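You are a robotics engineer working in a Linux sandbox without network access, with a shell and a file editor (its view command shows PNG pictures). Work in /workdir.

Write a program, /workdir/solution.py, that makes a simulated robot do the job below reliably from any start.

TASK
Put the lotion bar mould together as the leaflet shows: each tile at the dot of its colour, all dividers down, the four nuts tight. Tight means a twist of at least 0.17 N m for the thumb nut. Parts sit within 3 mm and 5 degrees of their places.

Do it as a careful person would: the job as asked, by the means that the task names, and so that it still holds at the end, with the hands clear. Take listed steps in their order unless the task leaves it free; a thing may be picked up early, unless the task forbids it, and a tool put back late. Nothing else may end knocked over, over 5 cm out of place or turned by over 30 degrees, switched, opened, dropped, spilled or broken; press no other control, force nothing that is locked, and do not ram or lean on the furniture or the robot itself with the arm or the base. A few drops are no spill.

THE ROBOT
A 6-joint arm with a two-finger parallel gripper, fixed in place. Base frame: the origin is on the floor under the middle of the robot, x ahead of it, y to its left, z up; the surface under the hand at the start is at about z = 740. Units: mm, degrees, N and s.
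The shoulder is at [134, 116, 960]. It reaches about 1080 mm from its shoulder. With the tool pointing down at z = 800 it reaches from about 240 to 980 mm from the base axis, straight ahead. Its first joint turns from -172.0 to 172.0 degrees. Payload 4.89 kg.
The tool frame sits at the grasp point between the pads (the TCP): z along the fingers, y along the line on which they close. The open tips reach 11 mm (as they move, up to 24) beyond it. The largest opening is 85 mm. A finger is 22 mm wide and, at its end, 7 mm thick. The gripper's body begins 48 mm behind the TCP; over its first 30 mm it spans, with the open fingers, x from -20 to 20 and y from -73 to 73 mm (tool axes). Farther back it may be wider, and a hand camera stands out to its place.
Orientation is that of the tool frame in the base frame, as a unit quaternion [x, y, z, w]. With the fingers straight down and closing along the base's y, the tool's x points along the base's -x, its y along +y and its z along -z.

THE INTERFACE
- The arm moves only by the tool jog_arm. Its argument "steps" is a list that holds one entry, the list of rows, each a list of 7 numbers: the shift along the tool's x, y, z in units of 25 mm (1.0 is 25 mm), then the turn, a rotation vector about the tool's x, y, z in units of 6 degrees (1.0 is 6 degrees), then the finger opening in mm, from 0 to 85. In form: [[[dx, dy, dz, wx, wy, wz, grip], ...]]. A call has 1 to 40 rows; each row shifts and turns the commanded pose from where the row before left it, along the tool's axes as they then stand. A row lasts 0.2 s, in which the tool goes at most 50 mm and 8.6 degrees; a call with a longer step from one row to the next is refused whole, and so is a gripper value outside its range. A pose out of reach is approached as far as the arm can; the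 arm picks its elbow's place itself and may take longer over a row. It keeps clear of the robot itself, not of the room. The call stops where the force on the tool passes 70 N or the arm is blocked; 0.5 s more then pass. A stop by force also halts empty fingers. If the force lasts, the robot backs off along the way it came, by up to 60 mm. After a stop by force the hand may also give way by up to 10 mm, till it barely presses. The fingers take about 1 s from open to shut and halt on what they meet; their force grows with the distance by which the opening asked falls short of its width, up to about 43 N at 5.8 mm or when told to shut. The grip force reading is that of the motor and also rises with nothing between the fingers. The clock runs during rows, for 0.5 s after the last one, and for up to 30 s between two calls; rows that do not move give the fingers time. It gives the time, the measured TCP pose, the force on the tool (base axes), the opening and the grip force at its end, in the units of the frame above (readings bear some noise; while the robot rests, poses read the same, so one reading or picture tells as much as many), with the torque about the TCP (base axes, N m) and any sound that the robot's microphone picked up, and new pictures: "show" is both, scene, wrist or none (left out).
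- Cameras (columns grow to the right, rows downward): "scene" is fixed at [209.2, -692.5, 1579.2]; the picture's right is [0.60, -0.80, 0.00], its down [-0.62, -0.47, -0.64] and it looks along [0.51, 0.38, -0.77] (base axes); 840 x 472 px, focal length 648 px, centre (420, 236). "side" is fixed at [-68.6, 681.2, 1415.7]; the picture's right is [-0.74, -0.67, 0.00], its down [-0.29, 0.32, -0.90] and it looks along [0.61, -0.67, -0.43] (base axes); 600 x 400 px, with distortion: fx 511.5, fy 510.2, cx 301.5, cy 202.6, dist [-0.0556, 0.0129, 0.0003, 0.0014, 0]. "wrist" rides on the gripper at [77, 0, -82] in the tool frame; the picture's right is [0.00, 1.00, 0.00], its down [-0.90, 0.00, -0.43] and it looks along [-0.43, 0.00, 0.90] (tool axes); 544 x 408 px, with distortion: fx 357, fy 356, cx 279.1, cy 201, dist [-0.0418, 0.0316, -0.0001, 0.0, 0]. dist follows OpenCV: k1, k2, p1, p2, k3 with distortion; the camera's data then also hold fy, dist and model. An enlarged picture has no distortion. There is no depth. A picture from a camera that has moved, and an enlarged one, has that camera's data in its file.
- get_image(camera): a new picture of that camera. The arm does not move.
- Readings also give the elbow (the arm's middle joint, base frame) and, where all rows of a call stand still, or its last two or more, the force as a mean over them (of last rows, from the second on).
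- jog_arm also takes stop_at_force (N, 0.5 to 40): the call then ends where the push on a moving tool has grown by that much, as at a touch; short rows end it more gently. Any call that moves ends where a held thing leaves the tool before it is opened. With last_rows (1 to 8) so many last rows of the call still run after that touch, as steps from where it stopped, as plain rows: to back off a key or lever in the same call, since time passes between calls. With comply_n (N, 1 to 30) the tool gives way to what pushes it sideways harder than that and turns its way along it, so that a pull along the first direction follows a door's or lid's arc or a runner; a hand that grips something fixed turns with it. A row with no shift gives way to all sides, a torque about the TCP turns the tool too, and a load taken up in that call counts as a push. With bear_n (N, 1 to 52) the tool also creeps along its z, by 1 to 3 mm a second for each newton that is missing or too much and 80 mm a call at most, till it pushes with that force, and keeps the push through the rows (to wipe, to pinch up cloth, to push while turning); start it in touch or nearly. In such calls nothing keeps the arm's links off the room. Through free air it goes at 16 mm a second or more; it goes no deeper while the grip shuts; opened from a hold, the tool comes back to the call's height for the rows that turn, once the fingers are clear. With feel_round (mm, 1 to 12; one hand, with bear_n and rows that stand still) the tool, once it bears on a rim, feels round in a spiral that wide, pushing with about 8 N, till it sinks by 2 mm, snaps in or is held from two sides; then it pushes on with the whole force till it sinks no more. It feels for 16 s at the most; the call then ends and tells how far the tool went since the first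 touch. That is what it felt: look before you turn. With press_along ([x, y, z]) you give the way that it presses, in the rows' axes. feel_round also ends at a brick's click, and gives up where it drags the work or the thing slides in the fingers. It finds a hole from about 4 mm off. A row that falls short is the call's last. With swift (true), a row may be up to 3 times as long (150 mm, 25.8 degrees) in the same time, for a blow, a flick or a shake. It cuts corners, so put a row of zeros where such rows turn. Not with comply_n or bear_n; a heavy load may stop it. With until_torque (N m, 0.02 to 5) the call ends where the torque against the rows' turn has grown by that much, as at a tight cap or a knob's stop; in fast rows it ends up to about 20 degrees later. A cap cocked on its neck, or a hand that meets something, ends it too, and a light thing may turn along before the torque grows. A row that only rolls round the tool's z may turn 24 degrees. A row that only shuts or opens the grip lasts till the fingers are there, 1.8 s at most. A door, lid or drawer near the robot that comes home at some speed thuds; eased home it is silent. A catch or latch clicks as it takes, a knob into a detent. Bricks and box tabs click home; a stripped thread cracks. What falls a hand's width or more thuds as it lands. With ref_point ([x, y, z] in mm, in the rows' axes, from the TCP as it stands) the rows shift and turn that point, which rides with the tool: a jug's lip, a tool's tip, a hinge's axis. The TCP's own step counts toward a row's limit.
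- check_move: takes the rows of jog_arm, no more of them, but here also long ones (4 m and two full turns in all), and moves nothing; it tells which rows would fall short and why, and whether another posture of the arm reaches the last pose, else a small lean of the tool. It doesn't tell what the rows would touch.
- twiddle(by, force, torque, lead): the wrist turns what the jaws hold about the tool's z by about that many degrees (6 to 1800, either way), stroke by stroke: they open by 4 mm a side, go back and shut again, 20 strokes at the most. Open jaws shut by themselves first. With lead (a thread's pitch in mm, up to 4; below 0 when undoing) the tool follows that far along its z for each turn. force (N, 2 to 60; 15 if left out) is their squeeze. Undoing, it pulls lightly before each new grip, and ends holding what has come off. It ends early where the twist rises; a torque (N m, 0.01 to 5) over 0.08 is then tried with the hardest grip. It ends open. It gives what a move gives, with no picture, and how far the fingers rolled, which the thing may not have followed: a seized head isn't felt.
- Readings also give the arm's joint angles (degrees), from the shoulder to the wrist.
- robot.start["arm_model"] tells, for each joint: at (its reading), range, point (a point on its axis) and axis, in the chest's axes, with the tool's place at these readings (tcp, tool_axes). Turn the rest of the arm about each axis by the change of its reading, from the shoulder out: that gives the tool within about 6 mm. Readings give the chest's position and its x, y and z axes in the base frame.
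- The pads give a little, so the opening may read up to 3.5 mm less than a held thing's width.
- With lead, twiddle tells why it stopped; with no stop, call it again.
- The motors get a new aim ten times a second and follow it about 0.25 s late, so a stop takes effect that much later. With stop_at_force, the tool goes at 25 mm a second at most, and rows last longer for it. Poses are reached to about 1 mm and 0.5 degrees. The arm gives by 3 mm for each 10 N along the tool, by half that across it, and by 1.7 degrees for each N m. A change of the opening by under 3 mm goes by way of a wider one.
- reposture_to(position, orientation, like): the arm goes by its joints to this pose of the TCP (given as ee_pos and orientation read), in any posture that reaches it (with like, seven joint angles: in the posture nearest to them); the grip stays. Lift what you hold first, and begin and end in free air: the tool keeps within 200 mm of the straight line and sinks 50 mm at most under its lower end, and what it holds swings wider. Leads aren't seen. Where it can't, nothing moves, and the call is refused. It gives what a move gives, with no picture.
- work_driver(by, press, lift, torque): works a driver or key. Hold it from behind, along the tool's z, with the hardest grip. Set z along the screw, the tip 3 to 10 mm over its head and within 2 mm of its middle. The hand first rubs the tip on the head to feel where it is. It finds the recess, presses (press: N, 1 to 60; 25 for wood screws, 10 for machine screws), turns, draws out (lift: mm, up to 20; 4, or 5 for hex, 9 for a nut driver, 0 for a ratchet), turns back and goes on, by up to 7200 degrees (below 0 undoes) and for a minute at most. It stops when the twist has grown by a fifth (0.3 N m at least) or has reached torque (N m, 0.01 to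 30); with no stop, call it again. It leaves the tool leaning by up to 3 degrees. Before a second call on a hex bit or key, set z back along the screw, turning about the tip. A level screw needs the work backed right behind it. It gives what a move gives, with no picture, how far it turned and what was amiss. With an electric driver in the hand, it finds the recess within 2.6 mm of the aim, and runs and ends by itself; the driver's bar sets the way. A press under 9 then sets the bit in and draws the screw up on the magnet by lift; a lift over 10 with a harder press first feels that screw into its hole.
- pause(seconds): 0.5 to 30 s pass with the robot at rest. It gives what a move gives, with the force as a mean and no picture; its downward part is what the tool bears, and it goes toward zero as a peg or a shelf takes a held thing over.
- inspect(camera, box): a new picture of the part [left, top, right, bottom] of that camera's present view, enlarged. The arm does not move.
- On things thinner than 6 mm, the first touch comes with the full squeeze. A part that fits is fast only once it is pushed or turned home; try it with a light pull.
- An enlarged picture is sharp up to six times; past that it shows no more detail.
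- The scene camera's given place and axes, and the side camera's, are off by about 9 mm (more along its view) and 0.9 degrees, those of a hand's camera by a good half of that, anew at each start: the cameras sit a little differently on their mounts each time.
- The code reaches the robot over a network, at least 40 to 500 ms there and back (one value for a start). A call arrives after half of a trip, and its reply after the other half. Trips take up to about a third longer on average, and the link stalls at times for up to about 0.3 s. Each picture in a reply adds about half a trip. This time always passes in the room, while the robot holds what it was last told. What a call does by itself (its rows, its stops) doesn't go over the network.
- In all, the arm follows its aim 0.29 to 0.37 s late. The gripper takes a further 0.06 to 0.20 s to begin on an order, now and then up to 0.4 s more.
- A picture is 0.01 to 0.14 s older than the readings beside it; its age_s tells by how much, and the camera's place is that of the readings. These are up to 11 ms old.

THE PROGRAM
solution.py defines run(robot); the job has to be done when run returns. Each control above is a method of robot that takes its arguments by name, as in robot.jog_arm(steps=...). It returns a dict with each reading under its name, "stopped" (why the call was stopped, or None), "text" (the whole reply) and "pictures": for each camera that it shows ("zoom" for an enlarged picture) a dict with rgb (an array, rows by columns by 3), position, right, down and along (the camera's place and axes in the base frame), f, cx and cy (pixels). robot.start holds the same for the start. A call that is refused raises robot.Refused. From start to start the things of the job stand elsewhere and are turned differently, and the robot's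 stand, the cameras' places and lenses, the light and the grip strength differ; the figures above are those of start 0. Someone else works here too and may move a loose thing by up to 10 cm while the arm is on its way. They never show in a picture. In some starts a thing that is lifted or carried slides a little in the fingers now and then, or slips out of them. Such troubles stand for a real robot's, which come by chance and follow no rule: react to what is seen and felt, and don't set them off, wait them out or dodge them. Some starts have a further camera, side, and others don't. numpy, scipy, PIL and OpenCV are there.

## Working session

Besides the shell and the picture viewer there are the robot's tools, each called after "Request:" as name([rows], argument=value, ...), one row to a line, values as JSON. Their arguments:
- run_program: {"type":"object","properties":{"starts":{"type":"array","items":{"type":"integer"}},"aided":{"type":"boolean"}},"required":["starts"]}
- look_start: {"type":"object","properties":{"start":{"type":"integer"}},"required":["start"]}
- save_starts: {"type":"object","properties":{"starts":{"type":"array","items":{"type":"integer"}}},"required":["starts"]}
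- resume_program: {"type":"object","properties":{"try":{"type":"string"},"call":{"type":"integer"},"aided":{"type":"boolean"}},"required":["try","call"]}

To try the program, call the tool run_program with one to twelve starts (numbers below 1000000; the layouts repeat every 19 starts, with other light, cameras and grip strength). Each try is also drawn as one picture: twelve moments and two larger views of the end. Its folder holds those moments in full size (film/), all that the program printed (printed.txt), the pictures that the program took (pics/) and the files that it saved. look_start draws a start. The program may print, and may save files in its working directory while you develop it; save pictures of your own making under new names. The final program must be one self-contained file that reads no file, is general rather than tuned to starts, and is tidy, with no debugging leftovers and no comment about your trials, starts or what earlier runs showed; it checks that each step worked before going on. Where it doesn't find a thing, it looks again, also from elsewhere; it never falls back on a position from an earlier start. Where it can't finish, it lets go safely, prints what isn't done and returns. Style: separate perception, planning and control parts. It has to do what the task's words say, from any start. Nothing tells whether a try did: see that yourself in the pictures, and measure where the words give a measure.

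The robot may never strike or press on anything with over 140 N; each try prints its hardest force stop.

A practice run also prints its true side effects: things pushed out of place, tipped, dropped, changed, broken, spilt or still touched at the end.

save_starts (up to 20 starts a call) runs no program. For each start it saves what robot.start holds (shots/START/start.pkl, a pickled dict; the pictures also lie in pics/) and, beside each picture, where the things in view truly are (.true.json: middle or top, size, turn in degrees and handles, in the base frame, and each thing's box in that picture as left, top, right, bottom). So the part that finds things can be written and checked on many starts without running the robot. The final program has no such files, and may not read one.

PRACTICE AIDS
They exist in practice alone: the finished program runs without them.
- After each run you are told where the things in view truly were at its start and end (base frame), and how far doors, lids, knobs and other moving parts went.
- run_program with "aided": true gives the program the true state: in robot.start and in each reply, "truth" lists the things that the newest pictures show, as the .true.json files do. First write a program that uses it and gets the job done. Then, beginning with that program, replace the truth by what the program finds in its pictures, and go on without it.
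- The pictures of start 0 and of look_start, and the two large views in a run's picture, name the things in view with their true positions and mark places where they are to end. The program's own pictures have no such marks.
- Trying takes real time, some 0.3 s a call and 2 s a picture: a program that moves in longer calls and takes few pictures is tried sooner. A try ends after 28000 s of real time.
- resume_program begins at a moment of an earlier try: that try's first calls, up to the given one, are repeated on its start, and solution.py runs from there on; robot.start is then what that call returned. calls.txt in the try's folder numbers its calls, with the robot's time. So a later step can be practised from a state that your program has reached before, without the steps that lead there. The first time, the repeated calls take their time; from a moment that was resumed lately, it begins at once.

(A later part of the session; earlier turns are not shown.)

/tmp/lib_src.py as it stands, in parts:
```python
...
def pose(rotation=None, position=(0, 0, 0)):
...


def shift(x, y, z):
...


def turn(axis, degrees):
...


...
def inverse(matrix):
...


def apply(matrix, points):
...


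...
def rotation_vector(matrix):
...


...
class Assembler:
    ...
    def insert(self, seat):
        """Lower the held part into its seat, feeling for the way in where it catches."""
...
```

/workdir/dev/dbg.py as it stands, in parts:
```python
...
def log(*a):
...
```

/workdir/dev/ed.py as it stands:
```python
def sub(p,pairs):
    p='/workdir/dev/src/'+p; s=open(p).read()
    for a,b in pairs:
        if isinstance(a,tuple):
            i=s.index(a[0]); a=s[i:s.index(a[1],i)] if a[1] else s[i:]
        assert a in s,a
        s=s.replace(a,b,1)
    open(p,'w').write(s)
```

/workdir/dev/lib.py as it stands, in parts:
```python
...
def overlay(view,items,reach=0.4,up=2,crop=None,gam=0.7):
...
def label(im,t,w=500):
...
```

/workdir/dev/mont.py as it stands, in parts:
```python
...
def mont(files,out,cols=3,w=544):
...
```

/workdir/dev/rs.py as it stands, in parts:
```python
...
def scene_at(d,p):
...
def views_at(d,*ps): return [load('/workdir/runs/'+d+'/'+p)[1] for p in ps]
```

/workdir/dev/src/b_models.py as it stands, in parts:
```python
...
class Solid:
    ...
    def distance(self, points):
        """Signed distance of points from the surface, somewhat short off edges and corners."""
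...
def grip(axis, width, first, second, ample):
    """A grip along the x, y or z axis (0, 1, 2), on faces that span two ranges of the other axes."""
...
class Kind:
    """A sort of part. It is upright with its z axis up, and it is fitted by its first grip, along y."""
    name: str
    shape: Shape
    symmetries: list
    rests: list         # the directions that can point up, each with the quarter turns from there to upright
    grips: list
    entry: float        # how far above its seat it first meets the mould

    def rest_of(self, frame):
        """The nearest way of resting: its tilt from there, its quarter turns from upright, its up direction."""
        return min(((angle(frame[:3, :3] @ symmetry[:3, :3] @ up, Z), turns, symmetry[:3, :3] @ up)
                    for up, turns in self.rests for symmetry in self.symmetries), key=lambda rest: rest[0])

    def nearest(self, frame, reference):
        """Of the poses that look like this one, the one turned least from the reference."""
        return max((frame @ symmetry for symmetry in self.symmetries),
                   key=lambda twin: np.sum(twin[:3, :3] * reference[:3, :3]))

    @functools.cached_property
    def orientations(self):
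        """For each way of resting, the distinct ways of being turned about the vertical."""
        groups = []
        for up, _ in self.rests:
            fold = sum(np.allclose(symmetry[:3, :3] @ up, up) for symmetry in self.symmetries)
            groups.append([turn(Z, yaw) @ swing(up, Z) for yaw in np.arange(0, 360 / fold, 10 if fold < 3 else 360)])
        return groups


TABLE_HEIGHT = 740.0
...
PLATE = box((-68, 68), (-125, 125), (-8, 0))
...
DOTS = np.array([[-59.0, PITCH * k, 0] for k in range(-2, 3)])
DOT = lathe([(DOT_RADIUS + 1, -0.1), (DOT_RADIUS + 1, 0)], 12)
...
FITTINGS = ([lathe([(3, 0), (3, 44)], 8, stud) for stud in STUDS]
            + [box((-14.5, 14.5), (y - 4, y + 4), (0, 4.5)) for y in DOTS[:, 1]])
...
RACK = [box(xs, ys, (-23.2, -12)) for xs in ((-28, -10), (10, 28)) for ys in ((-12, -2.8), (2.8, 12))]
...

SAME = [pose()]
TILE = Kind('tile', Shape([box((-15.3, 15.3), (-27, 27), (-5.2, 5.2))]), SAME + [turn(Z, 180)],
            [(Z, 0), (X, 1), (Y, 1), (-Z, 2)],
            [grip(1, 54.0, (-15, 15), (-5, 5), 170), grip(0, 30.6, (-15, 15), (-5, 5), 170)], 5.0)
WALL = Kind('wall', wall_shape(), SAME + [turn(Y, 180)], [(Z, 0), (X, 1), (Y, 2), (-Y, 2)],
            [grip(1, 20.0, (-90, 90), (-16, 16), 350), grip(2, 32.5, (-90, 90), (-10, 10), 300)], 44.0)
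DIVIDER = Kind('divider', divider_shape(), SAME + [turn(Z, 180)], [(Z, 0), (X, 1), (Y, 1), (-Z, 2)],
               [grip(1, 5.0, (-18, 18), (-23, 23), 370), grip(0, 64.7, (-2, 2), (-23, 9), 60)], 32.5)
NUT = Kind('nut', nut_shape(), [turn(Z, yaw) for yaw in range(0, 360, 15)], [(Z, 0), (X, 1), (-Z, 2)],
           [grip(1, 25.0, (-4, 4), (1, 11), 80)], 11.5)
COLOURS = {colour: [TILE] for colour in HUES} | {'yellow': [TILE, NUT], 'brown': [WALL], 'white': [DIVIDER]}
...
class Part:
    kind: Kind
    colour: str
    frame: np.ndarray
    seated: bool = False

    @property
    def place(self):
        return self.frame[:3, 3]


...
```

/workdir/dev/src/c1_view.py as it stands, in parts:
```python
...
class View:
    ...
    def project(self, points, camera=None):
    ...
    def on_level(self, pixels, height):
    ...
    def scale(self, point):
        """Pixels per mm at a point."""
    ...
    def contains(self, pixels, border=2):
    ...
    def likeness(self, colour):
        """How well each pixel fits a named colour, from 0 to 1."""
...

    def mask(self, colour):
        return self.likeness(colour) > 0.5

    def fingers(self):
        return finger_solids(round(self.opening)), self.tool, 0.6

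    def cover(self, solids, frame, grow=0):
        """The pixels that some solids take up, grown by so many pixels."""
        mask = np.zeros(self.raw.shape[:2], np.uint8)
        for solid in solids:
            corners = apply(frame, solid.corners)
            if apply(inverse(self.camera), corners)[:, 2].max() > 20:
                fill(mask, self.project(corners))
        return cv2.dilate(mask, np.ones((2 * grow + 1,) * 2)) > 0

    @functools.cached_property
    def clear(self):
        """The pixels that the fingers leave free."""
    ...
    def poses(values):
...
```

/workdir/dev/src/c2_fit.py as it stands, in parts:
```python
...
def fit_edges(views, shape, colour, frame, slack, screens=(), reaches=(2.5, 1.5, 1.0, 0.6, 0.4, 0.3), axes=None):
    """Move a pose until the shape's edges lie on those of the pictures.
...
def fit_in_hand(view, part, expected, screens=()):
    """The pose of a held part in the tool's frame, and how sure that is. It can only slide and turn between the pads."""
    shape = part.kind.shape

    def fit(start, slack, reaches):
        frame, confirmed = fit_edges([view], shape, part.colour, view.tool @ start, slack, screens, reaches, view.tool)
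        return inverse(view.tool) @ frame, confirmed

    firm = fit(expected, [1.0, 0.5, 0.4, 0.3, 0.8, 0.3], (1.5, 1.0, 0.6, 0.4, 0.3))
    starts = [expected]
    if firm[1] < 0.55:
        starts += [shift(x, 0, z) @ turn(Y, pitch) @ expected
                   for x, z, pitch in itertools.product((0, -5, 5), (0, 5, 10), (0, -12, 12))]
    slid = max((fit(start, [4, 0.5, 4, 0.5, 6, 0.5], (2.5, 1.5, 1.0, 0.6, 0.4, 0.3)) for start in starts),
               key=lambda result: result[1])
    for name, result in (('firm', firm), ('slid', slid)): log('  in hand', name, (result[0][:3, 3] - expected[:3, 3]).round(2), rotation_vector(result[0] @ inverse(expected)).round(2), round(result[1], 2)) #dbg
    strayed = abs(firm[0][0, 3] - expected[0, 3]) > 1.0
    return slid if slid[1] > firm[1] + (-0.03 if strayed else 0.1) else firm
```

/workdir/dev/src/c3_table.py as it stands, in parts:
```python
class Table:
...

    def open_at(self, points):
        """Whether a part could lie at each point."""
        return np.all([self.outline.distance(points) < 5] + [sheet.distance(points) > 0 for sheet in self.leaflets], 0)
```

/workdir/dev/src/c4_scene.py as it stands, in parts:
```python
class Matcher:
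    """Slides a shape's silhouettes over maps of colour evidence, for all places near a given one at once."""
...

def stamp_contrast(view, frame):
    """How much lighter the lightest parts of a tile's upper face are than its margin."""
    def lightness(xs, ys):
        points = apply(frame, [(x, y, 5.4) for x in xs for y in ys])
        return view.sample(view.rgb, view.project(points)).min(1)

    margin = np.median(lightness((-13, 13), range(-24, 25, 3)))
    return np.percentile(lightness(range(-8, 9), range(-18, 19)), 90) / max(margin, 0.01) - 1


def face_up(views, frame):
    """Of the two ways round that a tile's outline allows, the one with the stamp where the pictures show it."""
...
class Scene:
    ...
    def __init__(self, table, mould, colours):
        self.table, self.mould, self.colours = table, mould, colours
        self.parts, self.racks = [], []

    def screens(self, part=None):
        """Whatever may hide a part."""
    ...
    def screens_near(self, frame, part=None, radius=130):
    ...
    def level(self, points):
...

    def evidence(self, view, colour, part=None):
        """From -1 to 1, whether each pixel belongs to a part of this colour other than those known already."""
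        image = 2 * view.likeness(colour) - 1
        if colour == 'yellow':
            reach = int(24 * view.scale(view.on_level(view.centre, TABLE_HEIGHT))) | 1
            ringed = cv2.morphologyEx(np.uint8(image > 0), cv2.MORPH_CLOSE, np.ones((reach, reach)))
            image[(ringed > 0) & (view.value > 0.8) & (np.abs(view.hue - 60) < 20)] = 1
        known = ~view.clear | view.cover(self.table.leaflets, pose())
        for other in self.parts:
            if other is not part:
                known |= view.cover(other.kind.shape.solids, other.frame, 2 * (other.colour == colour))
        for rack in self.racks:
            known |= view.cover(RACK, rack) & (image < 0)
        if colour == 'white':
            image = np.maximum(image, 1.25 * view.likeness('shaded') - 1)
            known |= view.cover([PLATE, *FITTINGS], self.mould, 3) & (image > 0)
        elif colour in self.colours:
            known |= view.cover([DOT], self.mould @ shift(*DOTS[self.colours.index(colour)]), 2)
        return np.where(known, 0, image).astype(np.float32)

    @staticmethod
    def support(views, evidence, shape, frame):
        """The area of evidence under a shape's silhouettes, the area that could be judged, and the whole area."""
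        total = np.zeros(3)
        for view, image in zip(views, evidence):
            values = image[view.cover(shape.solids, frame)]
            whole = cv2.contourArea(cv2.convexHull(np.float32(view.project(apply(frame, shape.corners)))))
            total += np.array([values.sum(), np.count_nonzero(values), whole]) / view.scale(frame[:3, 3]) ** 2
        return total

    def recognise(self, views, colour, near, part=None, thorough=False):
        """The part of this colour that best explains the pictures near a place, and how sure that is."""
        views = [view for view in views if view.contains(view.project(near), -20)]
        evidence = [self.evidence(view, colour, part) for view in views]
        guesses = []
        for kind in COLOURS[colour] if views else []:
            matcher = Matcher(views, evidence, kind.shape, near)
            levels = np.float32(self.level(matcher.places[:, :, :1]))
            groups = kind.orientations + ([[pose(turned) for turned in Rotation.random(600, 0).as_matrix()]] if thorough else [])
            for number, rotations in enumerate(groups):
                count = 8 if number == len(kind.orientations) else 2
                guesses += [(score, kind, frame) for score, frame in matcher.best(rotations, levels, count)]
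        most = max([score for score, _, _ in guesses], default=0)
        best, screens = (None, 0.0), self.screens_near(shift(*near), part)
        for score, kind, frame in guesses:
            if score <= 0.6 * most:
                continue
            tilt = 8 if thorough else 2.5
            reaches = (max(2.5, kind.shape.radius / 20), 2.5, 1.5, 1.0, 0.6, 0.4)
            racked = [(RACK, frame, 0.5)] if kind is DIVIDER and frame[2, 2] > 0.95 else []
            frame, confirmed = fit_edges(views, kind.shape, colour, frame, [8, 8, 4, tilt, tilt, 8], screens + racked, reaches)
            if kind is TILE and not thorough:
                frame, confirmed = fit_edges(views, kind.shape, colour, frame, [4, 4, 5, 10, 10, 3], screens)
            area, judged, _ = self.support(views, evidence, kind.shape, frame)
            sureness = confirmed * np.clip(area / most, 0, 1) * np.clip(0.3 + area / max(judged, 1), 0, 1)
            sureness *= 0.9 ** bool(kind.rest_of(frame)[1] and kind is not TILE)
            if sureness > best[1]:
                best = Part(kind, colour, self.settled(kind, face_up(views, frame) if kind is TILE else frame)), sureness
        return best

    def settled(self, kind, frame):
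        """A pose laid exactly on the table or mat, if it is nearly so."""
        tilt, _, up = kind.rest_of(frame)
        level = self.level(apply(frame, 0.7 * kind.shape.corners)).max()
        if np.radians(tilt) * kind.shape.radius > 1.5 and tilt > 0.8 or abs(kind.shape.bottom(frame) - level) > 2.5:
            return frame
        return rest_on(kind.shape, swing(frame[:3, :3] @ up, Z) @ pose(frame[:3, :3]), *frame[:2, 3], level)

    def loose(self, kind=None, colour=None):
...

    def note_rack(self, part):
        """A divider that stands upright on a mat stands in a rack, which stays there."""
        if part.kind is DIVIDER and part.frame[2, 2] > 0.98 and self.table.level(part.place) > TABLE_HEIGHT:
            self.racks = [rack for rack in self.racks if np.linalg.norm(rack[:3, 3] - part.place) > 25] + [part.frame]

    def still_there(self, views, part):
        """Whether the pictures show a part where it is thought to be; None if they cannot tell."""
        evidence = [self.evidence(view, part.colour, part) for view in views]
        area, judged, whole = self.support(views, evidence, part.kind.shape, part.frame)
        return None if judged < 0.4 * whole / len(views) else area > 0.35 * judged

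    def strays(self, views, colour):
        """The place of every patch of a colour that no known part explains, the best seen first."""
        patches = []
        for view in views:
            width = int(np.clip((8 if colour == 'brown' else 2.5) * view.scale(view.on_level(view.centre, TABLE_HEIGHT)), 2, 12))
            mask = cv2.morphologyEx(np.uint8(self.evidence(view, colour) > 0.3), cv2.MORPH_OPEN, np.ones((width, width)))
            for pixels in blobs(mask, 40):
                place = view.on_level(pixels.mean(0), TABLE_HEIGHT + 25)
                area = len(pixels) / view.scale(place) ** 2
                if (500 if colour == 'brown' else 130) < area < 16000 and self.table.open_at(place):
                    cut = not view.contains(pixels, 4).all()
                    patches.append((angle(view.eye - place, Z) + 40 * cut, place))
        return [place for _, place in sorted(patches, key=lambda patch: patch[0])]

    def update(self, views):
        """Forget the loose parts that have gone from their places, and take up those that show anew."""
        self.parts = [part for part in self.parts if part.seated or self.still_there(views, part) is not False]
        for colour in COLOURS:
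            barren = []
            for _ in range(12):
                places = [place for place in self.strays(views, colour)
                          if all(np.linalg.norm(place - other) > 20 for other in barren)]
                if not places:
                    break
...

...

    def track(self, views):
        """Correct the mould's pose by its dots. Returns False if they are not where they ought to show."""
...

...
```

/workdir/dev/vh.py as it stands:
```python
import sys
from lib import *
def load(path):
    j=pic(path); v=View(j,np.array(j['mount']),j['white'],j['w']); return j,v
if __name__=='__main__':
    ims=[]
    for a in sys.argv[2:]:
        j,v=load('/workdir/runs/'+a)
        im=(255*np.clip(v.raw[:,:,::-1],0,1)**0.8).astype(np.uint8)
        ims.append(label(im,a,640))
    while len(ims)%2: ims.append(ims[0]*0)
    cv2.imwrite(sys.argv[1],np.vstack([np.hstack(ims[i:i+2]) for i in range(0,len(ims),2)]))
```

```bash
cd /workdir/runs; sed -n 1,110p 015_start56/log.txt | cut -c1-200
```

```text
    jog 14 [ 526.2 -191.5 1130. ] err [-0.7  1.4 -0.5] 0.2 F [0.9, 0.1, -0.1] w 85.2 t 3.7   
    p001 bias [ 0.84  1.02 -0.14]
    jog 14 [ 589.6 -495.2 1054.1] err [ 0.6 -0.1 -0.3] 0.2 F [-0.6, 0.4, 0.9] w 85.2 t 7.8   
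    p002 bias [ 0.54  0.85 -0.2 ]
    jog 12 [ 458.5 -569.  1120.9] err [-0.9 -0.1 -0.3] 0.4 F [-0.9, 1.0, 0.5] w 85.2 t 11.3   
    p003 bias [ 0.64  1.25 -0.46]
    jog 15 [ 458.5 -199.  1120.9] err [-0.1  1.1  0.2] 0.1 F [-0.3, -0.4, 0.1] w 85.2 t 15.4   
    p004 bias [ 0.6   0.99 -0.45]
    jog 11 [ 633.  -199.  1086.9] err [-0.6  0.1 -0.2] 0.3 F [-0.3, -0.8, 0.9] w 85.2 t 18.7   
    p005 bias [ 0.7   1.01 -0.01]
    jog 16 [ 458.5  181.  1120.9] err [0.7 0.  0.7] 0.2 F [1.2, -0.1, 0.0] w 85.2 t 23.0   
    p006 bias [ 0.59  0.74 -0.45]
    jog 12 [ 705.4  153.4 1086.9] err [ 1.3 -0.3 -0.9] 0.2 F [-0.8, -0.6, 0.2] w 85.2 t 26.5   
    p007 bias [ 0.75  1.06 -0.26]
    jog 16 [ 497.  -198.8  972. ] err [ 0.3 -0.9 -0.1] 0.3 F [0.2, -0.1, 0.3] w 85.2 t 31.5   
    p008 bias [ 0.69  1.05 -0.29]
    jog 11 [ 568.  -199.   877.7] err [0.5 0.2 0.5] 0.5 F [-0.7, -0.6, 0.8] w 85.2 t 34.8   
    p009 bias [ 0.6   1.01 -0.19]
    jog 18 [ 522.9 -199.9  943.9] err [ 0.6 -0.5  0.3] 0.1 F [0.4, -0.2, 0.5] w 85.2 t 39.5   
    p010 bias [ 0.71  0.98 -0.11]
    jog 20 [ 442.6 -198.6  859.1] err [1.1 0.4 0.9] 0.1 F [-0.3, -0.5, 0.1] w 85.2 t 44.6   
    p011 bias [ 0.73  1.04 -0.06]
    jog 12 [ 531.7 -198.9  823.6] err [0.  0.6 0.5] 0.4 F [-0.2, -0.4, 0.8] w 85.2 t 48.0   
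    p012 bias [ 0.68  0.83 -0.45]
    jog 16 [ 522.9 -197.8  943.9] err [ 0.3 -0.3 -0.3] 0.3 F [0.1, -0.3, -0.2] w 85.2 t 52.3   
    p013 bias [ 0.37  0.88 -0.44]
    jog 12 [ 472.4 -156.   879. ] err [0.7 0.3 0.9] 0.4 F [0.8, -0.7, -0.1] w 85.2 t 55.8   
    p014 bias [ 0.85  0.79 -0.35]
calibrated 7 [ 583.74 -196.96  748.33] -0.04 0.059 ['blue', 'purple', 'green', 'pink', 'yellow']
found yellow [648. 187. 765.] ('nut', array([647., 185., 762.])) 0.73
  stamp 0.14
  stamp 0.14
found yellow [523. 140. 765.] ('nut', array([521., 139., 762.])) 0.69
  stamp 0.27
  stamp 0.27
found yellow [ 533. -477.  765.] ('tile', array([ 534., -477.,  754.])) 0.76
found yellow [584. 144. 765.] ('nut', array([581., 143., 762.])) 0.69
found yellow [624. 245. 765.] ('nut', array([624., 244., 753.])) 0.69
  stamp 0.49
found green [ 607. -438.  765.] ('tile', array([ 609., -437.,  754.])) 0.84
  stamp 0.43
  stamp 0.43
  stamp 0.43
found blue [ 533. -551.  765.] ('tile', array([ 534., -552.,  754.])) 0.94
  stamp 0.47
  stamp 0.47
found purple [ 533. -403.  765.] ('tile', array([ 534., -402.,  754.])) 0.9
  stamp 0.19
  stamp 0.19
  stamp 0.19
found pink [ 607. -608.  765.] ('tile', array([ 612., -611.,  748.])) 0.71
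found brown [535.  -7. 765.] ('wall', array([622.,  66., 765.])) 0.46
found brown [535.  -7. 765.] ('wall', array([635.,   2., 766.])) 0.42
found white [ 705. -457.  765.] ('divider', array([ 699., -496.,  772.])) 0.75
found white [ 705. -457.  765.] ('divider', array([ 699., -458.,  772.])) 0.66
found white [ 705. -417.  765.] ('divider', array([ 699., -420.,  772.])) 0.58
found white [ 703. -387.  765.] ('divider', array([ 699., -382.,  772.])) 0.6
found white [ 705. -536.  765.] ('divider', array([ 699., -572.,  772.])) 0.76
found white [ 705. -536.  765.] ('divider', array([ 698., -534.,  772.])) 0.73
found white [ 258. -790.  765.] ('divider', array([ 279., -825.,  742.])) 0.12
found white [990. 186. 765.] ('divider', array([1005.,  199.,  763.])) 0.1
== blue tile 0
    jog 14 [ 480.4 -496.7  877.8] err [-0.5  0.2  1.4] 0.3 F [-0.6, 0.8, -0.3] w 85.2 t 89.6   
    p015 bias [0.81 0.55 0.  ]
    jog 16 [ 556.8 -575.6  895.7] err [-1.4 -0.2 -0.5] 0.3 F [0.4, 0.3, -0.2] w 85.2 t 94.0   
    p016 bias [ 0.49  1.25 -0.44]
  stamp 0.59
  review False yellow [ 534.  -476.9  754.2] ('tile', array([ 533.8, -477. ,  754.2]), array([0., 0.])) 0.83
  stamp 0.21
  review False pink [ 612.1 -611.3  748.1] ('tile', array([ 610.4, -610.1,  752.4]), array([11.6,  0. ])) 0.87
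  stamp 0.51
  stamp 0.51
  review True blue [ 533.6 -551.7  754.2] ('tile', array([ 533.8, -552.1,  754.2]), array([0., 0.])) 0.89
found white [ 748. -761.  765.] ('divider', array([ 708., -801.,  823.])) 0.03
  pick [ 533.8 -552.1  754.2] w 54.0 72.0 [ 0.   0.  18.1] lean 0 to [ 584. -271.  754.]
    jog 12 [ 533.8 -552.1  822.3] err [-1.1  1.3  0.2] 0.2 F [-0.3, -0.6, 0.4] w 72.4 t 104.0   
    p017 bias [ 0.77  0.26 -0.27]
  before [ 0.04 -0.71  0.01] [-0.   -0.   -0.12] 0.92
    jog 4 [ 533.8 -552.8  807.3] err [-0.   0.   0.1] 0.3 F [0.4, -0.5, -0.1] w 72.4 t 105.8 {'stop_at_force': 8}  
    jog 9 [ 533.8 -552.8  772.3] err [ 0.1 -0.5  0.6] 0.3 F [0.4, -0.5, -0.2] w 72.4 t 108.3 {'stop_at_force': 8}  
    jog 2 [ 533.8 -552.9  772.4] err [ 0.3 -0.3  0.6] 0.2 F [0.3, 0.2, 0.1] w 53.9 t 110.6   
    jog 4 [ 533.9 -552.9  788.5] err [-0.3 -0.4 -0.2] 0.2 F [0.0, 0.6, -0.9] w 53.9 t 112.1 {'stop_at_force': 30}  
    jog 35 [ 583.7 -271.3  789.3] err [1.3 0.  1.1] 0.2 F [0.9, 0.5, -1.1] w 53.9 t 120.3   
    p018 bias [ 0.66  0.91 -0.31]
  in hand firm [-0.26  0.07 -0.01] [-0.01 -0.39  0.01] 0.92
  in hand slid [-0.83  0.15  0.67] [-0.03 -1.2   0.04] 0.97
  track 3 0 [ 0.09 -0.23] 0 [0.04 0.06]
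    jog 4 [ 583.7 -271.4  780.3] err [0.6 0.1 0.7] 0.1 F [0.2, -0.4, -0.1] w 53.9 t 122.3   
    jog 7 [ 584.1 -271.4  767.3] err [-0.1  0.3  4.8] 0.1 F [0.1, -0.4, 0.2] w 53.9 t 124.3 {'stop_at_force': 6} stopped in row 7: the force on the tool changed by as much as was asked; the commanded 
  left -0.24 [0.25 0.34]
    jog 2 [ 584.1 -271.4  772.1] err [-0.1  0.3  0. ] 0.1 F [0.4, 0.0, 0.8] w 66.3 t 125.8   
    jog 11 [ 584.1 -271.7  822.1] err [ 0.5  0.1 -0.5] 0.1 F [0.4, -0.3, 0.8] w 66.3 t 128.8 {'stop_at_force': 20}  
    jog 20 [ 514.4 -239.   877.2] err [ 0.2 -0.4 -0.3] 0.6 F [0.4, -0.4, 0.0] w 84.8 t 133.7   
    p019 bias [0.78 0.88 0.01]
    jog 16 [ 614.  -285.2  895. ] err [ 0.3  0.  -0.2] 0.4 F [-0.4, 0.2, -0.4] w 84.8 t 138.0   
    p020 bias [ 0.67  0.58 -0.27]
  track 6 0 [-0.05  0.16] 0 [0.12 0.32]
  check blue tile [0.63 0.22 0.09] [-0.1  -0.02 -0.36] 0.93
== purple tile 0
    jog 15 [ 473.  -356.   877.8] err [-0.3 -0.3  0. ] 0.3 F [-0.1, 0.7, 0.0] w 84.8 t 142.8   
    p021 bias [ 0.9   0.63 -0.29]
    jog 15 [ 560.7 -422.1  895.7] err [-0.  -0.3  0.8] 0.4 F [0.0, -0.1, -0.2] w 84.8 t 146.9   
    p022 bias [ 0.45  0.98 -0.5 ]
  stamp 0.48
  stamp 0.48
  review False yellow [ 533.8 -477.   754.2] ('tile', array([ 533.9, -477. ,  754.2]), array([0., 0.])) 0.96
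  stamp 0.95
  stamp 0.95
  stamp 0.95
  review False green [ 609.  -436.8  754.2] ('tile', array([ 608.8, -437. ,  754.2]), array([0., 0.])) 0.91
```

```bash
cd /workdir/runs; grep -h '    check ' 015_*/log.txt | cut -c1-260 | sort | uniq -c | sort -rn | head -8; echo; grep -h '  check ' 015_*/log.txt | grep -v '    check' | awk '{print $NF, $0}' | sort -n | head -8 | cut -c1-150; echo; grep -h 'review True' 015_*/log.txt | awk '{print $NF}' | sort -n | awk '{printf "%s ", $1}' | cut -c1-700
```

```text
      2     check would fall short: row 6, 7 (row 6: the arm would meet the robot's body; short by 14.0 mm and 5.0 degrees; no clear posture reaches the last pose from here; it does with the tool turned by [-4.0, 13.0,
      1     check would fall short: row 6, 7 (row 6: the arm would meet the robot's body; short by 13.0 mm and 5.0 degrees; no clear posture reaches the last pose from here; it does with the tool turned by [-4.0, 13.0,
      1     check would fall short: row 4, 5, 6 (row 4: the arm would meet the robot's body; short by 30.0 mm and 17.0 degrees; no clear posture reaches the last pose from here; it does with the tool turned by [-6.0, 2
      1     check would fall short: row 4, 5, 6 (row 4: the arm would meet the robot's body; short by 29.0 mm and 17.0 degrees; no clear posture reaches the last pose from here; it does with the tool turned by [-6.0, 2
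      1     check would fall short: row 4, 5, 6 (row 4: the arm would meet the robot's body; short by 28.0 mm and 17.0 degrees; no clear posture reaches the last pose from here; it does with the tool turned by [-6.0, 2
      1     check would fall short: row 12, 13, 14 (row 12: the arm would meet the robot's body; short by 23.0 mm and 3.0 degrees; no clear posture reaches the last pose from here; it does with the tool turned by [-6.0
      1     check would fall short: row 12, 13 (row 12: the arm would meet the robot's body; short by 17.0 mm and 7.0 degrees; no clear posture reaches the last pose from here; it does with the tool turned by [-4.0, 13

0.66   check nut 4 [ 0.23 -0.09  0.3 ] [ 0.31 -0.62 -0.04] 0.66
0.66   check nut 4 [0.05 0.26 0.49] [ 0.13 -0.53  0.03] 0.66
0.67   check nut 4 [-0.   -0.08  0.41] [ 0.44 -0.42  0.  ] 0.67
0.67   check nut 4 [0.08 0.43 0.66] [ 0.18 -0.54 -0.  ] 0.67
0.69   check divider 1 [-0.82 -0.74  0.71] [-0.24 -0.27  0.64] 0.69
0.71   check nut 1 [-0.13 -0.01  0.5 ] [ 0.19 -0.04 -0.03] 0.71
0.71   check nut 1 [-0.19 -0.13  0.6 ] [-0.2   0.21 -0.01] 0.71
0.71   check nut 1 [0.15 0.02 0.39] [ 0.1  -0.07 -0.02] 0.71

0.0 0.0 0.0 0.0 0.0 0.0 0.0 0.0 0.0 0.0 0.0 0.0 0.0 0.0 0.0 0.0 0.0 0.0 0.0 0.0 0.0 0.0 0.0 0.0 0.0 0.0 0.0 0.0 0.0 0.0 0.0 0.0 0.0 0.0 0.0 0.0 0.0 0.0 0.0 0.0 0.0 0.0 0.0 0.0 0.0 0.0 0.0 0.0 0.0 0.0 0.0 0.0 0.0 0.0 0.0 0.0 0.0 0.0 0.0 0.0 0.0 0.0 0.0 0.0 0.0 0.0 0.0 0.0 0.0 0.0 0.0 0.0 0.0 0.0 0.0 0.0 0.0 0.0 0.0 0.0 0.0 0.0 0.0 0.0 0.0 0.0 0.0 0.0 0.04 0.05 0.09 0.12 0.12 0.12 0.12 0.13 0.17 0.29 0.31 0.32 0.32 0.36 0.37 0.4 0.4 0.42 0.44 0.44 0.45 0.45 0.45 0.45 0.47 0.47 0.49 0.49 0.49 0.5 0.51 0.62 0.63 0.66 0.66 0.67 0.67 0.67 0.67 0.68 0.68 0.68 0.68 0.68 0.68 0.69 0.69 0.69 0.69 0.69 0.69 0.7 0.7 0.7 0.7 0.7 0.7 0.7 0.7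 0.7 0.71 0.71 0.71 0.71 0.71 0.71 0.72 0.72 0.72 0.72 0.72 0.72 
```

View /workdir/start0/pics/000_side.png

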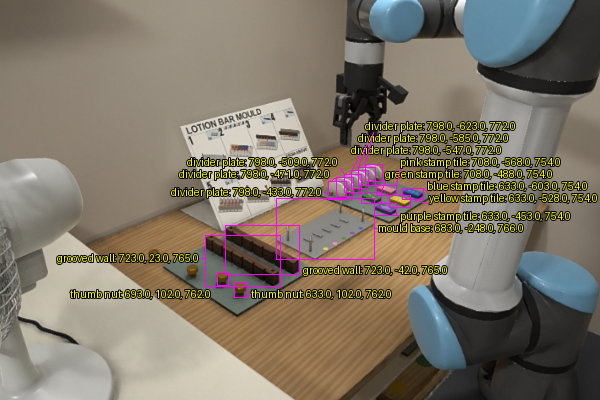

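```bash
cd /workdir/dev; cp -r src src_015; cat > /tmp/e1.py <<'EOF'
import sys; sys.path.insert(0,'/workdir/dev')
from ed import sub
sub('b_models.py',[
("""    entry: float        # how far above its seat it first meets the mould
""","""    entry: float        # how far above its seat it first meets the mould
    leeway: float       # how far above its seat it may be let go, to slide home by itself
    count: int          # how many of one colour the mould takes
"""),
("(-5, 5), 170)], 5.0)","(-5, 5), 170)], 5.0, 2.0, 1)"),
("(-10, 10), 300)], 44.0)","(-10, 10), 300)], 44.0, 8.0, 2)"),
("[grip(1, 5.0, (-18, 18), (-23, 23), 370), grip(0, 64.7, (-2, 2), (-23, 9), 60)], 32.5)","[grip(1, 5.0, (-18, 18), (-23, 23), 500), grip(0, 64.7, (-2, 2), (-23, 9), 40)], 32.5, 22.0, 6)"),
("(1, 11), 80)], 11.5)","(1, 11), 80)], 11.5, 2.0, 4)"),
("""    frame: np.ndarray
    seated: bool = False
""","""    frame: np.ndarray
    seated: bool = False
    sureness: float = 1.0
"""),
])
sub('c1_view.py',[
("""    def mask(self, colour):
        return self.likeness(colour) > 0.5
""","""    def mask(self, colour):
        return self.likeness(colour) > 0.5

    def pixels_for(self, length):
        \"\"\"How many pixels a length on the table takes up in the picture's middle.\"\"\"
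        return int(np.clip(length * self.scale(self.on_level(self.centre, TABLE_HEIGHT)), 1, 200))

    def closing(self, image, length):
        \"\"\"An image with its dark patches of up to some length filled in.\"\"\"
        return cv2.morphologyEx(image, cv2.MORPH_CLOSE, np.ones((self.pixels_for(length) | 1,) * 2))

    @functools.cached_property
    def dim(self):
        \"\"\"The pixels that are darker than those around them.\"\"\"
        smooth = cv2.GaussianBlur(self.raw[..., 1], (0, 0), 1.5)
        return smooth < 0.87 * self.closing(smooth, 60)
"""),
])
sub('c2_fit.py',[
("""    firm = fit(expected, [1.0, 0.5, 0.4, 0.3, 0.8, 0.3], (1.5, 1.0, 0.6, 0.4, 0.3))
""","""    firm = fit(expected, [1.0, 0.5, 0.4, 0.3, 0.8, 0.3], (1.5, 1.0, 0.6, 0.4, 0.3))
    if np.ptp(apply(expected, shape.corners)[:, 1]) < 8:
        log('  in hand', 'thin', (firm[0][:3, 3] - expected[:3, 3]).round(2), rotation_vector(firm[0] @ inverse(expected)).round(2), round(firm[1], 2)) #dbg
        return firm     # seen edge on, a thin part shows nothing of a slide
"""),
])
sub('c3_table.py',[
("""    def open_at(self, points):""","""    def barred(self, view):
        \"\"\"The pixels of a view that show the leaflet or look past the table's edge.\"\"\"
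        if self not in view.maps:
            grid = np.stack(np.meshgrid(*(np.arange(2, size, 4) for size in view.size)), -1)
            beyond = np.uint8(self.outline.distance(view.on_level(grid, TABLE_HEIGHT)) > 0)
            view.maps[self] = (cv2.resize(beyond, view.size, interpolation=cv2.INTER_NEAREST) > 0
                               ) | view.cover(self.leaflets, pose(), view.pixels_for(10))
        return view.maps[self]

    def open_at(self, points):"""),
])
sub('c4_scene.py',[
("""        self.parts, self.racks = [], []
""","""        self.parts, self.racks = [], []
        self.puzzles = []       # sureness, colour and place of patches in which no part was made out
"""),
(("    def evidence(self, view","    @staticmethod\n    def support"),'''    def evidence(self, view, colour, part=None):
        """From -1 to 1, whether each pixel belongs to a part of this colour other than those known already."""
        image = 2 * view.likeness(colour) - 1
        same, others = np.zeros((2, *image.shape), bool)
        for other in self.parts:
            if other is not part and other.colour == colour:
                same |= view.cover(other.kind.shape.solids, other.frame, 2)
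            elif other is not part:
                others |= view.cover(other.kind.shape.solids, other.frame)
        metal = view.cover([PLATE], self.mould, 3) & ~others | view.cover(FITTINGS, self.mould, 3)
        if colour == 'yellow':
            glare = view.value > 0.8
            ringed = view.closing(np.uint8(image > 0), 24) > 0
            image[glare & (view.saturation < 0.3) & (image < 0.2) & ~metal] = 0.2
            image[glare & ringed & (np.abs(view.hue - 60) < 20)] = 1
        if colour == 'white':
            shaded = np.maximum(view.likeness('shaded'), view.likeness('wood') * view.dim) * ~others
            image = np.maximum(image, 1.25 * shaded - 1)
            same |= metal & (image > 0)
        elif colour in self.colours:
            same |= view.cover([DOT], self.mould @ shift(*DOTS[self.colours.index(colour)]), 2)
        for rack in self.racks:
            others |= view.cover(RACK, rack)
        unknown = same | others & (image < 0) | ~view.clear | self.table.barred(view)
        return np.where(unknown, 0, image).astype(np.float32)

'''),
(("    def recognise(self","    def settled("),'''    def recognise(self, views, colour, near, known=None, tumbled=False):
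        """The part of this colour that best explains the pictures near a place, or None.

        `known` is what was thought to be there. Unless `tumbled`, the part is taken to lie on one of its faces.
        """
        views = [view for view in views if view.contains(view.project(near), -20)]
        evidence = [self.evidence(view, colour, known) for view in views]
        guesses = []
        for kind in COLOURS[colour] if views else []:
            matcher = Matcher(views, evidence, kind.shape, near)
            levels = np.float32(self.level(matcher.places[:, :, :1]))
            groups = [(rotations, 2) for rotations in kind.orientations] + [(ANY_ROTATION, 8)] * tumbled
            guesses += [(score, kind, frame) for rotations, count in groups
                        for score, frame in matcher.best(rotations, levels, count)]
        most = max([score for score, _, _ in guesses], default=0)
        if most <= 0:
            return None
        screens, tilt = self.screens_near(shift(*near), known), 8 if tumbled else 2.5

        def refine(kind, frame):
            reaches = (max(2.5, kind.shape.radius / 20), 2.5, 1.5, 1.0, 0.6, 0.4)
            racked = [(RACK, frame, 0.5)] if kind is DIVIDER and self.in_rack(frame) else []
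            frame, confirmed = fit_edges(views, kind.shape, colour, frame, [8, 8, 4, tilt, tilt, 8], screens + racked, reaches)
            if kind is TILE and not tumbled:
                frame, confirmed = fit_edges(views, kind.shape, colour, frame, [4, 4, 5, 10, 10, 3], screens)
            area, judged, _ = self.support(views, evidence, kind.shape, frame)
            sureness = confirmed * np.clip(area / most, 0, 1) * np.clip(0.3 + area / max(judged, 1), 0, 1)
            return Part(kind, colour, frame, sureness=sureness * 0.9 ** bool(kind.rest_of(frame)[1] and kind is not TILE))

        found = [refine(kind, frame) for score, kind, frame in guesses if score > 0.6 * most]
        found += [refine(known.kind, known.frame)] if known else []
        best = surest(found)
        if tumbled:
            best = surest([refine(best.kind, best.frame @ turn(Z, flip) @ shift(slide, 0, 0))
                           for flip in (0, 180) for slide in (0, -7, 7, -14, 14)] + [best])
        best.frame = self.settled(best.kind, face_up(views, best.frame) if best.kind is TILE else best.frame)
        return best

    def identify(self, views, colour, near, known=None):
        """Like `recognise`, but it tries all poses where none of rest fits well."""
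        found = self.recognise(views, colour, near, known)
        if found and found.sureness < 0.66:
            tumbled = self.recognise(views, colour, near, known, True)
            log('  tumbled', round(found.sureness, 2), round(tumbled.sureness, 2)) #dbg
            return tumbled if tumbled.sureness > found.sureness + 0.04 else found
        return found

'''),
("""def stamp_contrast(""","""def surest(parts):
    return max(parts, key=lambda part: part.sureness)


def stamp_contrast("""),
(("    def note_rack(","    def still_there"),'''    def in_rack(self, frame):
        """A divider that stands upright on a mat stands in a rack."""
        return frame[2, 2] > 0.95 and self.table.level(frame[:3, 3]) > TABLE_HEIGHT

    def note_rack(self, part):
        if part.kind is DIVIDER and self.in_rack(part.frame) and part.frame[2, 2] > 0.98:
            self.racks = [rack for rack in self.racks if np.linalg.norm(rack[:3, 3] - part.place) > 25] + [part.frame]

'''),
("area > 0.35 * judged","area > 0.15 * judged"),
("""            width = int(np.clip((8 if colour == 'brown' else 2.5) * view.scale(view.on_level(view.centre, TABLE_HEIGHT)), 2, 12))
""","""            width = np.clip(view.pixels_for(8 if colour == 'brown' else 2.5), 2, 12)
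"""),
(("    def update(self","    def track("),'''    def update(self, views, sought=None):
        """Forget the loose parts that have gone from their places, and take up those that show anew.

        Parts of the `sought` colour are looked for in all poses.
        """
        self.parts = [part for part in self.parts if part.seated or self.still_there(views, part) is not False]
        for colour in COLOURS:
            barren = []
            for _ in range(12):
                places = [place for place in self.strays(views, colour)
                          if all(np.linalg.norm(place - other) > 20 for other in barren)]
                if not places:
                    break
                part = (self.identify if colour == sought else self.recognise)(views, colour, places[0])
                log('found', colour, places[0].round(), part and (part.kind.name, part.place.round(), round(part.sureness, 2))) #dbg
                if part and part.sureness > 0.25 and self.table.open_at(part.place):
                    self.parts.append(part)
                    self.note_rack(part)
                else:
                    barren.append(places[0])
                    self.puzzles.append((part.sureness if part else 0, colour, places[0]))
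        self.cull()

    def cull(self):
        """Where more parts of a sort are known than the mould takes, forget the doubtful ones."""
        for part in sorted(self.loose(), key=lambda part: part.sureness):
            sort = [other for other in self.parts if (other.kind, other.colour) == (part.kind, part.colour)]
            if len(sort) > part.kind.count and part.sureness < 0.55:
                self.parts.remove(part)
                self.puzzles.append((part.sureness, part.colour, part.place))

    def review(self, views, target):
        """Measure a part and its neighbours anew in close views. Returns whether the part was found again."""
        near = target.place
        for part in sorted(self.loose(), key=lambda part: part is target):
            corners = apply(part.frame, part.kind.shape.corners)
            whole = all(view.contains(view.project(corners)).all() for view in views)
            if part is not target and not (whole and np.linalg.norm(part.place - near) < 70 + part.kind.shape.radius):
                continue
            found = (self.identify if part is target else self.recognise)(views, part.colour, part.place, part)
            log('  review', part is target, part.colour, part.place.round(1), found and (found.kind.name, found.place.round(1), np.round(found.kind.rest_of(found.frame)[:2], 1)), found and round(found.sureness, 2)) #dbg
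            if found and found.sureness > 0.3 and found.kind is part.kind:
                part.frame, part.sureness = found.frame, found.sureness
                self.note_rack(part)
            elif part is target:
                self.parts.remove(part)
        self.update(views)
        return target in self.parts and np.linalg.norm(target.place - near) < 25

'''),
])
sub('b_models.py',[("SAME = [pose()]\n","SAME = [pose()]\nANY_ROTATION = [pose(rotation) for rotation in Rotation.random(600, 0).as_matrix()]\n")])
EOF
python3 /tmp/e1.py
cat > t_cases.py <<'EOF'
from rs import *
import lib,time
L=[]; lib.log=lambda *a:L.append(a)
CASES={'wall46':('015_start46','p052','p053','brown'),'stand55':('015_start55','p109','p110','white'),'stand46':('015_start46','p110','p111','white'),
 'stand53':('015_start53','p125','p126','white'),'flat52':('015_start52','p106','p107','white'),'stack52':('015_start52','p122','p123','white'),'leaf41':('015_start41','p063','p064','white')}
ims=[]
for n in sys.argv[1:] or CASES:
    d,a,b,col=CASES[n]; s=scene_at(d,b); vs=views_at(d,a,b); L.clear(); t=time.time()
    mid=vs[1].on_level(vs[1].centre-[0,36],760)
    c=[p for p in s.loose(None,col) if np.linalg.norm(p.place-mid)<45]
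    if c: r=s.review(vs,min(c,key=lambda p:np.linalg.norm(p.place-mid)))
    else: r=s.update(vs,col)
    print('==',n,mid.round(),r,'%.1fs'%(time.time()-t))
    for l in L:
        if 'stamp' not in l[0]: print('   ',*l)
    ims+=[label(overlay(v,[(p.kind.shape,p.colour,p.frame,s.screens_near(p.frame,p)) for p in s.loose(None,col)]),n,500) for v in vs]
mont(ims,'/tmp/m1.png',4,500)
EOF
export OMP_NUM_THREADS=1; python3 t_cases.py
```

```text
== wall46 [742. 171. 760.] True 7.8s
      review False yellow [694.9 234.2 761.7] ('nut', array([696.4, 235. , 761.7]), array([0., 0.])) 0.7
      tumbled 0.47 0.85
      review True brown [742.5 169.6 769.2] ('wall', array([756. , 170.4, 765.5]), array([4.1, 0. ])) 0.85
== stand55 [ 474. -156.  760.] True 5.0s
      tumbled 0.31 0.31
      review True white [ 472.9 -159.5  763.2] ('divider', array([ 473.8, -160.7,  763.2]), array([0., 0.])) 0.31
== stand46 [ 425. -102.  760.] True 5.9s
      tumbled 0.49 0.5
      review True white [ 424.8 -103.   772.4] ('divider', array([422.1, -97.4, 763.8]), array([2.6, 0. ])) 0.49
== stand53 [ 476. -157.  760.] True 5.5s
      tumbled 0.46 0.48
      review True white [ 475.9 -159.8  780.2] ('divider', array([ 477. , -160. ,  763.5]), array([2.3, 0. ])) 0.46
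== flat52 [ 486. -175.  760.] False 5.8s
      tumbled 0.62 0.62
      review True white [ 483.4 -169.5  767.5] ('divider', array([ 487.6, -162.3,  742.4]), array([0., 1.])) 0.62
    found white [ 497. -183.  765.] ('divider', array([ 486., -171.,  763.]), np.float64(0.5))
== stack52 [ 492. -165.  760.] True 1.7s
      review True white [ 487.6 -162.2  742.4] ('divider', array([ 487.6, -162.3,  742.4]), array([0., 1.])) 0.74
    found white [ 442. -251.  765.] ('divider', array([ 443., -250.,  763.]), np.float64(0.78))
== leaf41 [890. -47. 760.] False 4.7s
      tumbled 0.09 0.12
      review True white [883.3 -46.4 768.8] ('divider', array([874.3, -21.8, 772.4]), array([0., 1.])) 0.09
```

View /tmp/m1.png

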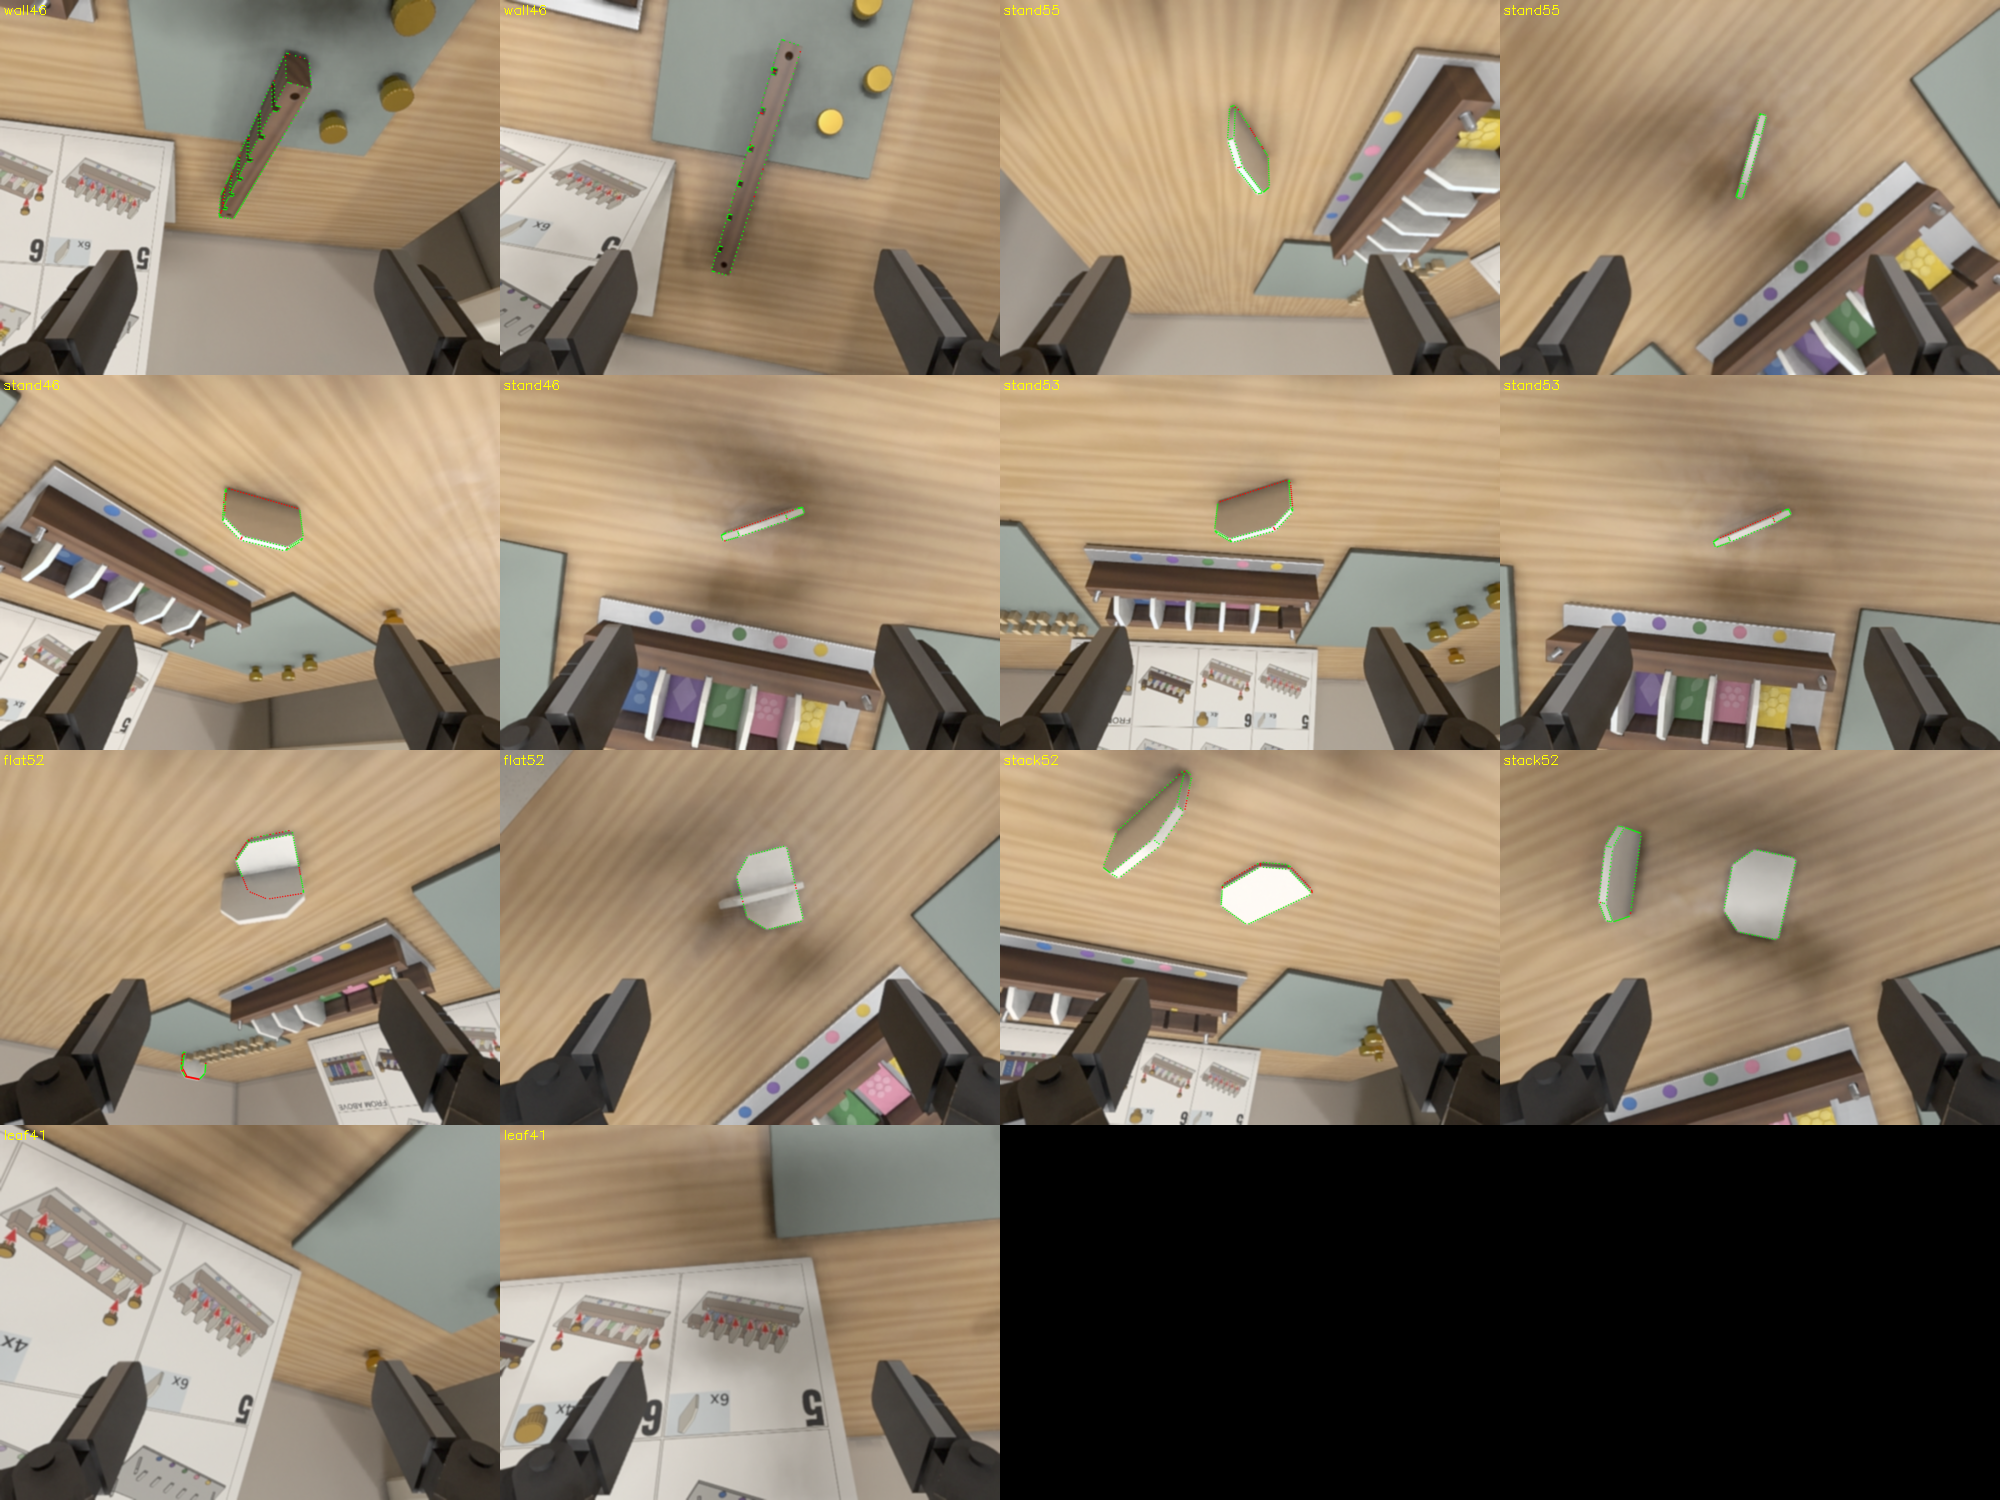

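```bash
cd /workdir/dev; cat > /tmp/t2.py <<'EOF'
import sys; sys.path.insert(0,'/workdir/dev')
from rs import *
import lib
lib.log=lambda *a:None
ims=[]
for d,a,b in (('015_start55','p109','p110'),('015_start46','p110','p111'),('015_start53','p125','p126'),('015_start52','p106','p107')):
    s=scene_at(d,b); vs=views_at(d,a,b)
    print(d,[(p.place.round(),p.seated) for p in s.parts if p.kind is DIVIDER])
    mid=vs[1].on_level(vs[1].centre-[0,36],760); p=min(s.loose(None,'white'),key=lambda p:np.linalg.norm(p.place-mid))
    for v in vs:
        e=s.evidence(v,'white',p); im=cv2.applyColorMap(np.uint8((e+1)*127),cv2.COLORMAP_JET)
        ims+=[label((255*np.clip(v.rgb[:,:,::-1],0,1)).astype(np.uint8),d),label(im,'')]
mont(ims,'/tmp/m1.png',4,500)
EOF
export OMP_NUM_THREADS=1; python3 /tmp/t2.py
```

```text
015_start55 [(array([ 634., -179.,  772.]), True), (array([ 633., -217.,  772.]), True), (array([ 634., -255.,  771.]), True), (array([ 633., -143.,  771.]), True), (array([ 633., -291.,  771.]), True), (array([ 473., -160.,  763.]), False)]
015_start46 [(array([ 581., -115.,  772.]), True), (array([ 581., -152.,  772.]), True), (array([582., -42., 772.]), True), (array([581., -78., 772.]), True), (array([ 581., -189.,  772.]), True), (array([ 425., -103.,  772.]), False)]
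015_start53 [(array([ 634., -253.,  772.]), True), (array([ 634., -290.,  772.]), True), (array([ 634., -142.,  772.]), True), (array([ 635., -179.,  771.]), True), (array([ 636., -216.,  771.]), True), (array([ 476., -160.,  780.]), False)]
015_start52 [(array([ 683., -341.,  772.]), True), (array([ 683., -305.,  772.]), True), (array([ 682., -268.,  772.]), True), (array([ 786., -651.,  772.]), False), (array([ 629., -842.,  770.]), False), (array([ 581., -847.,  769.]), False), (array([ 483., -169.,  768.]), False)]
```

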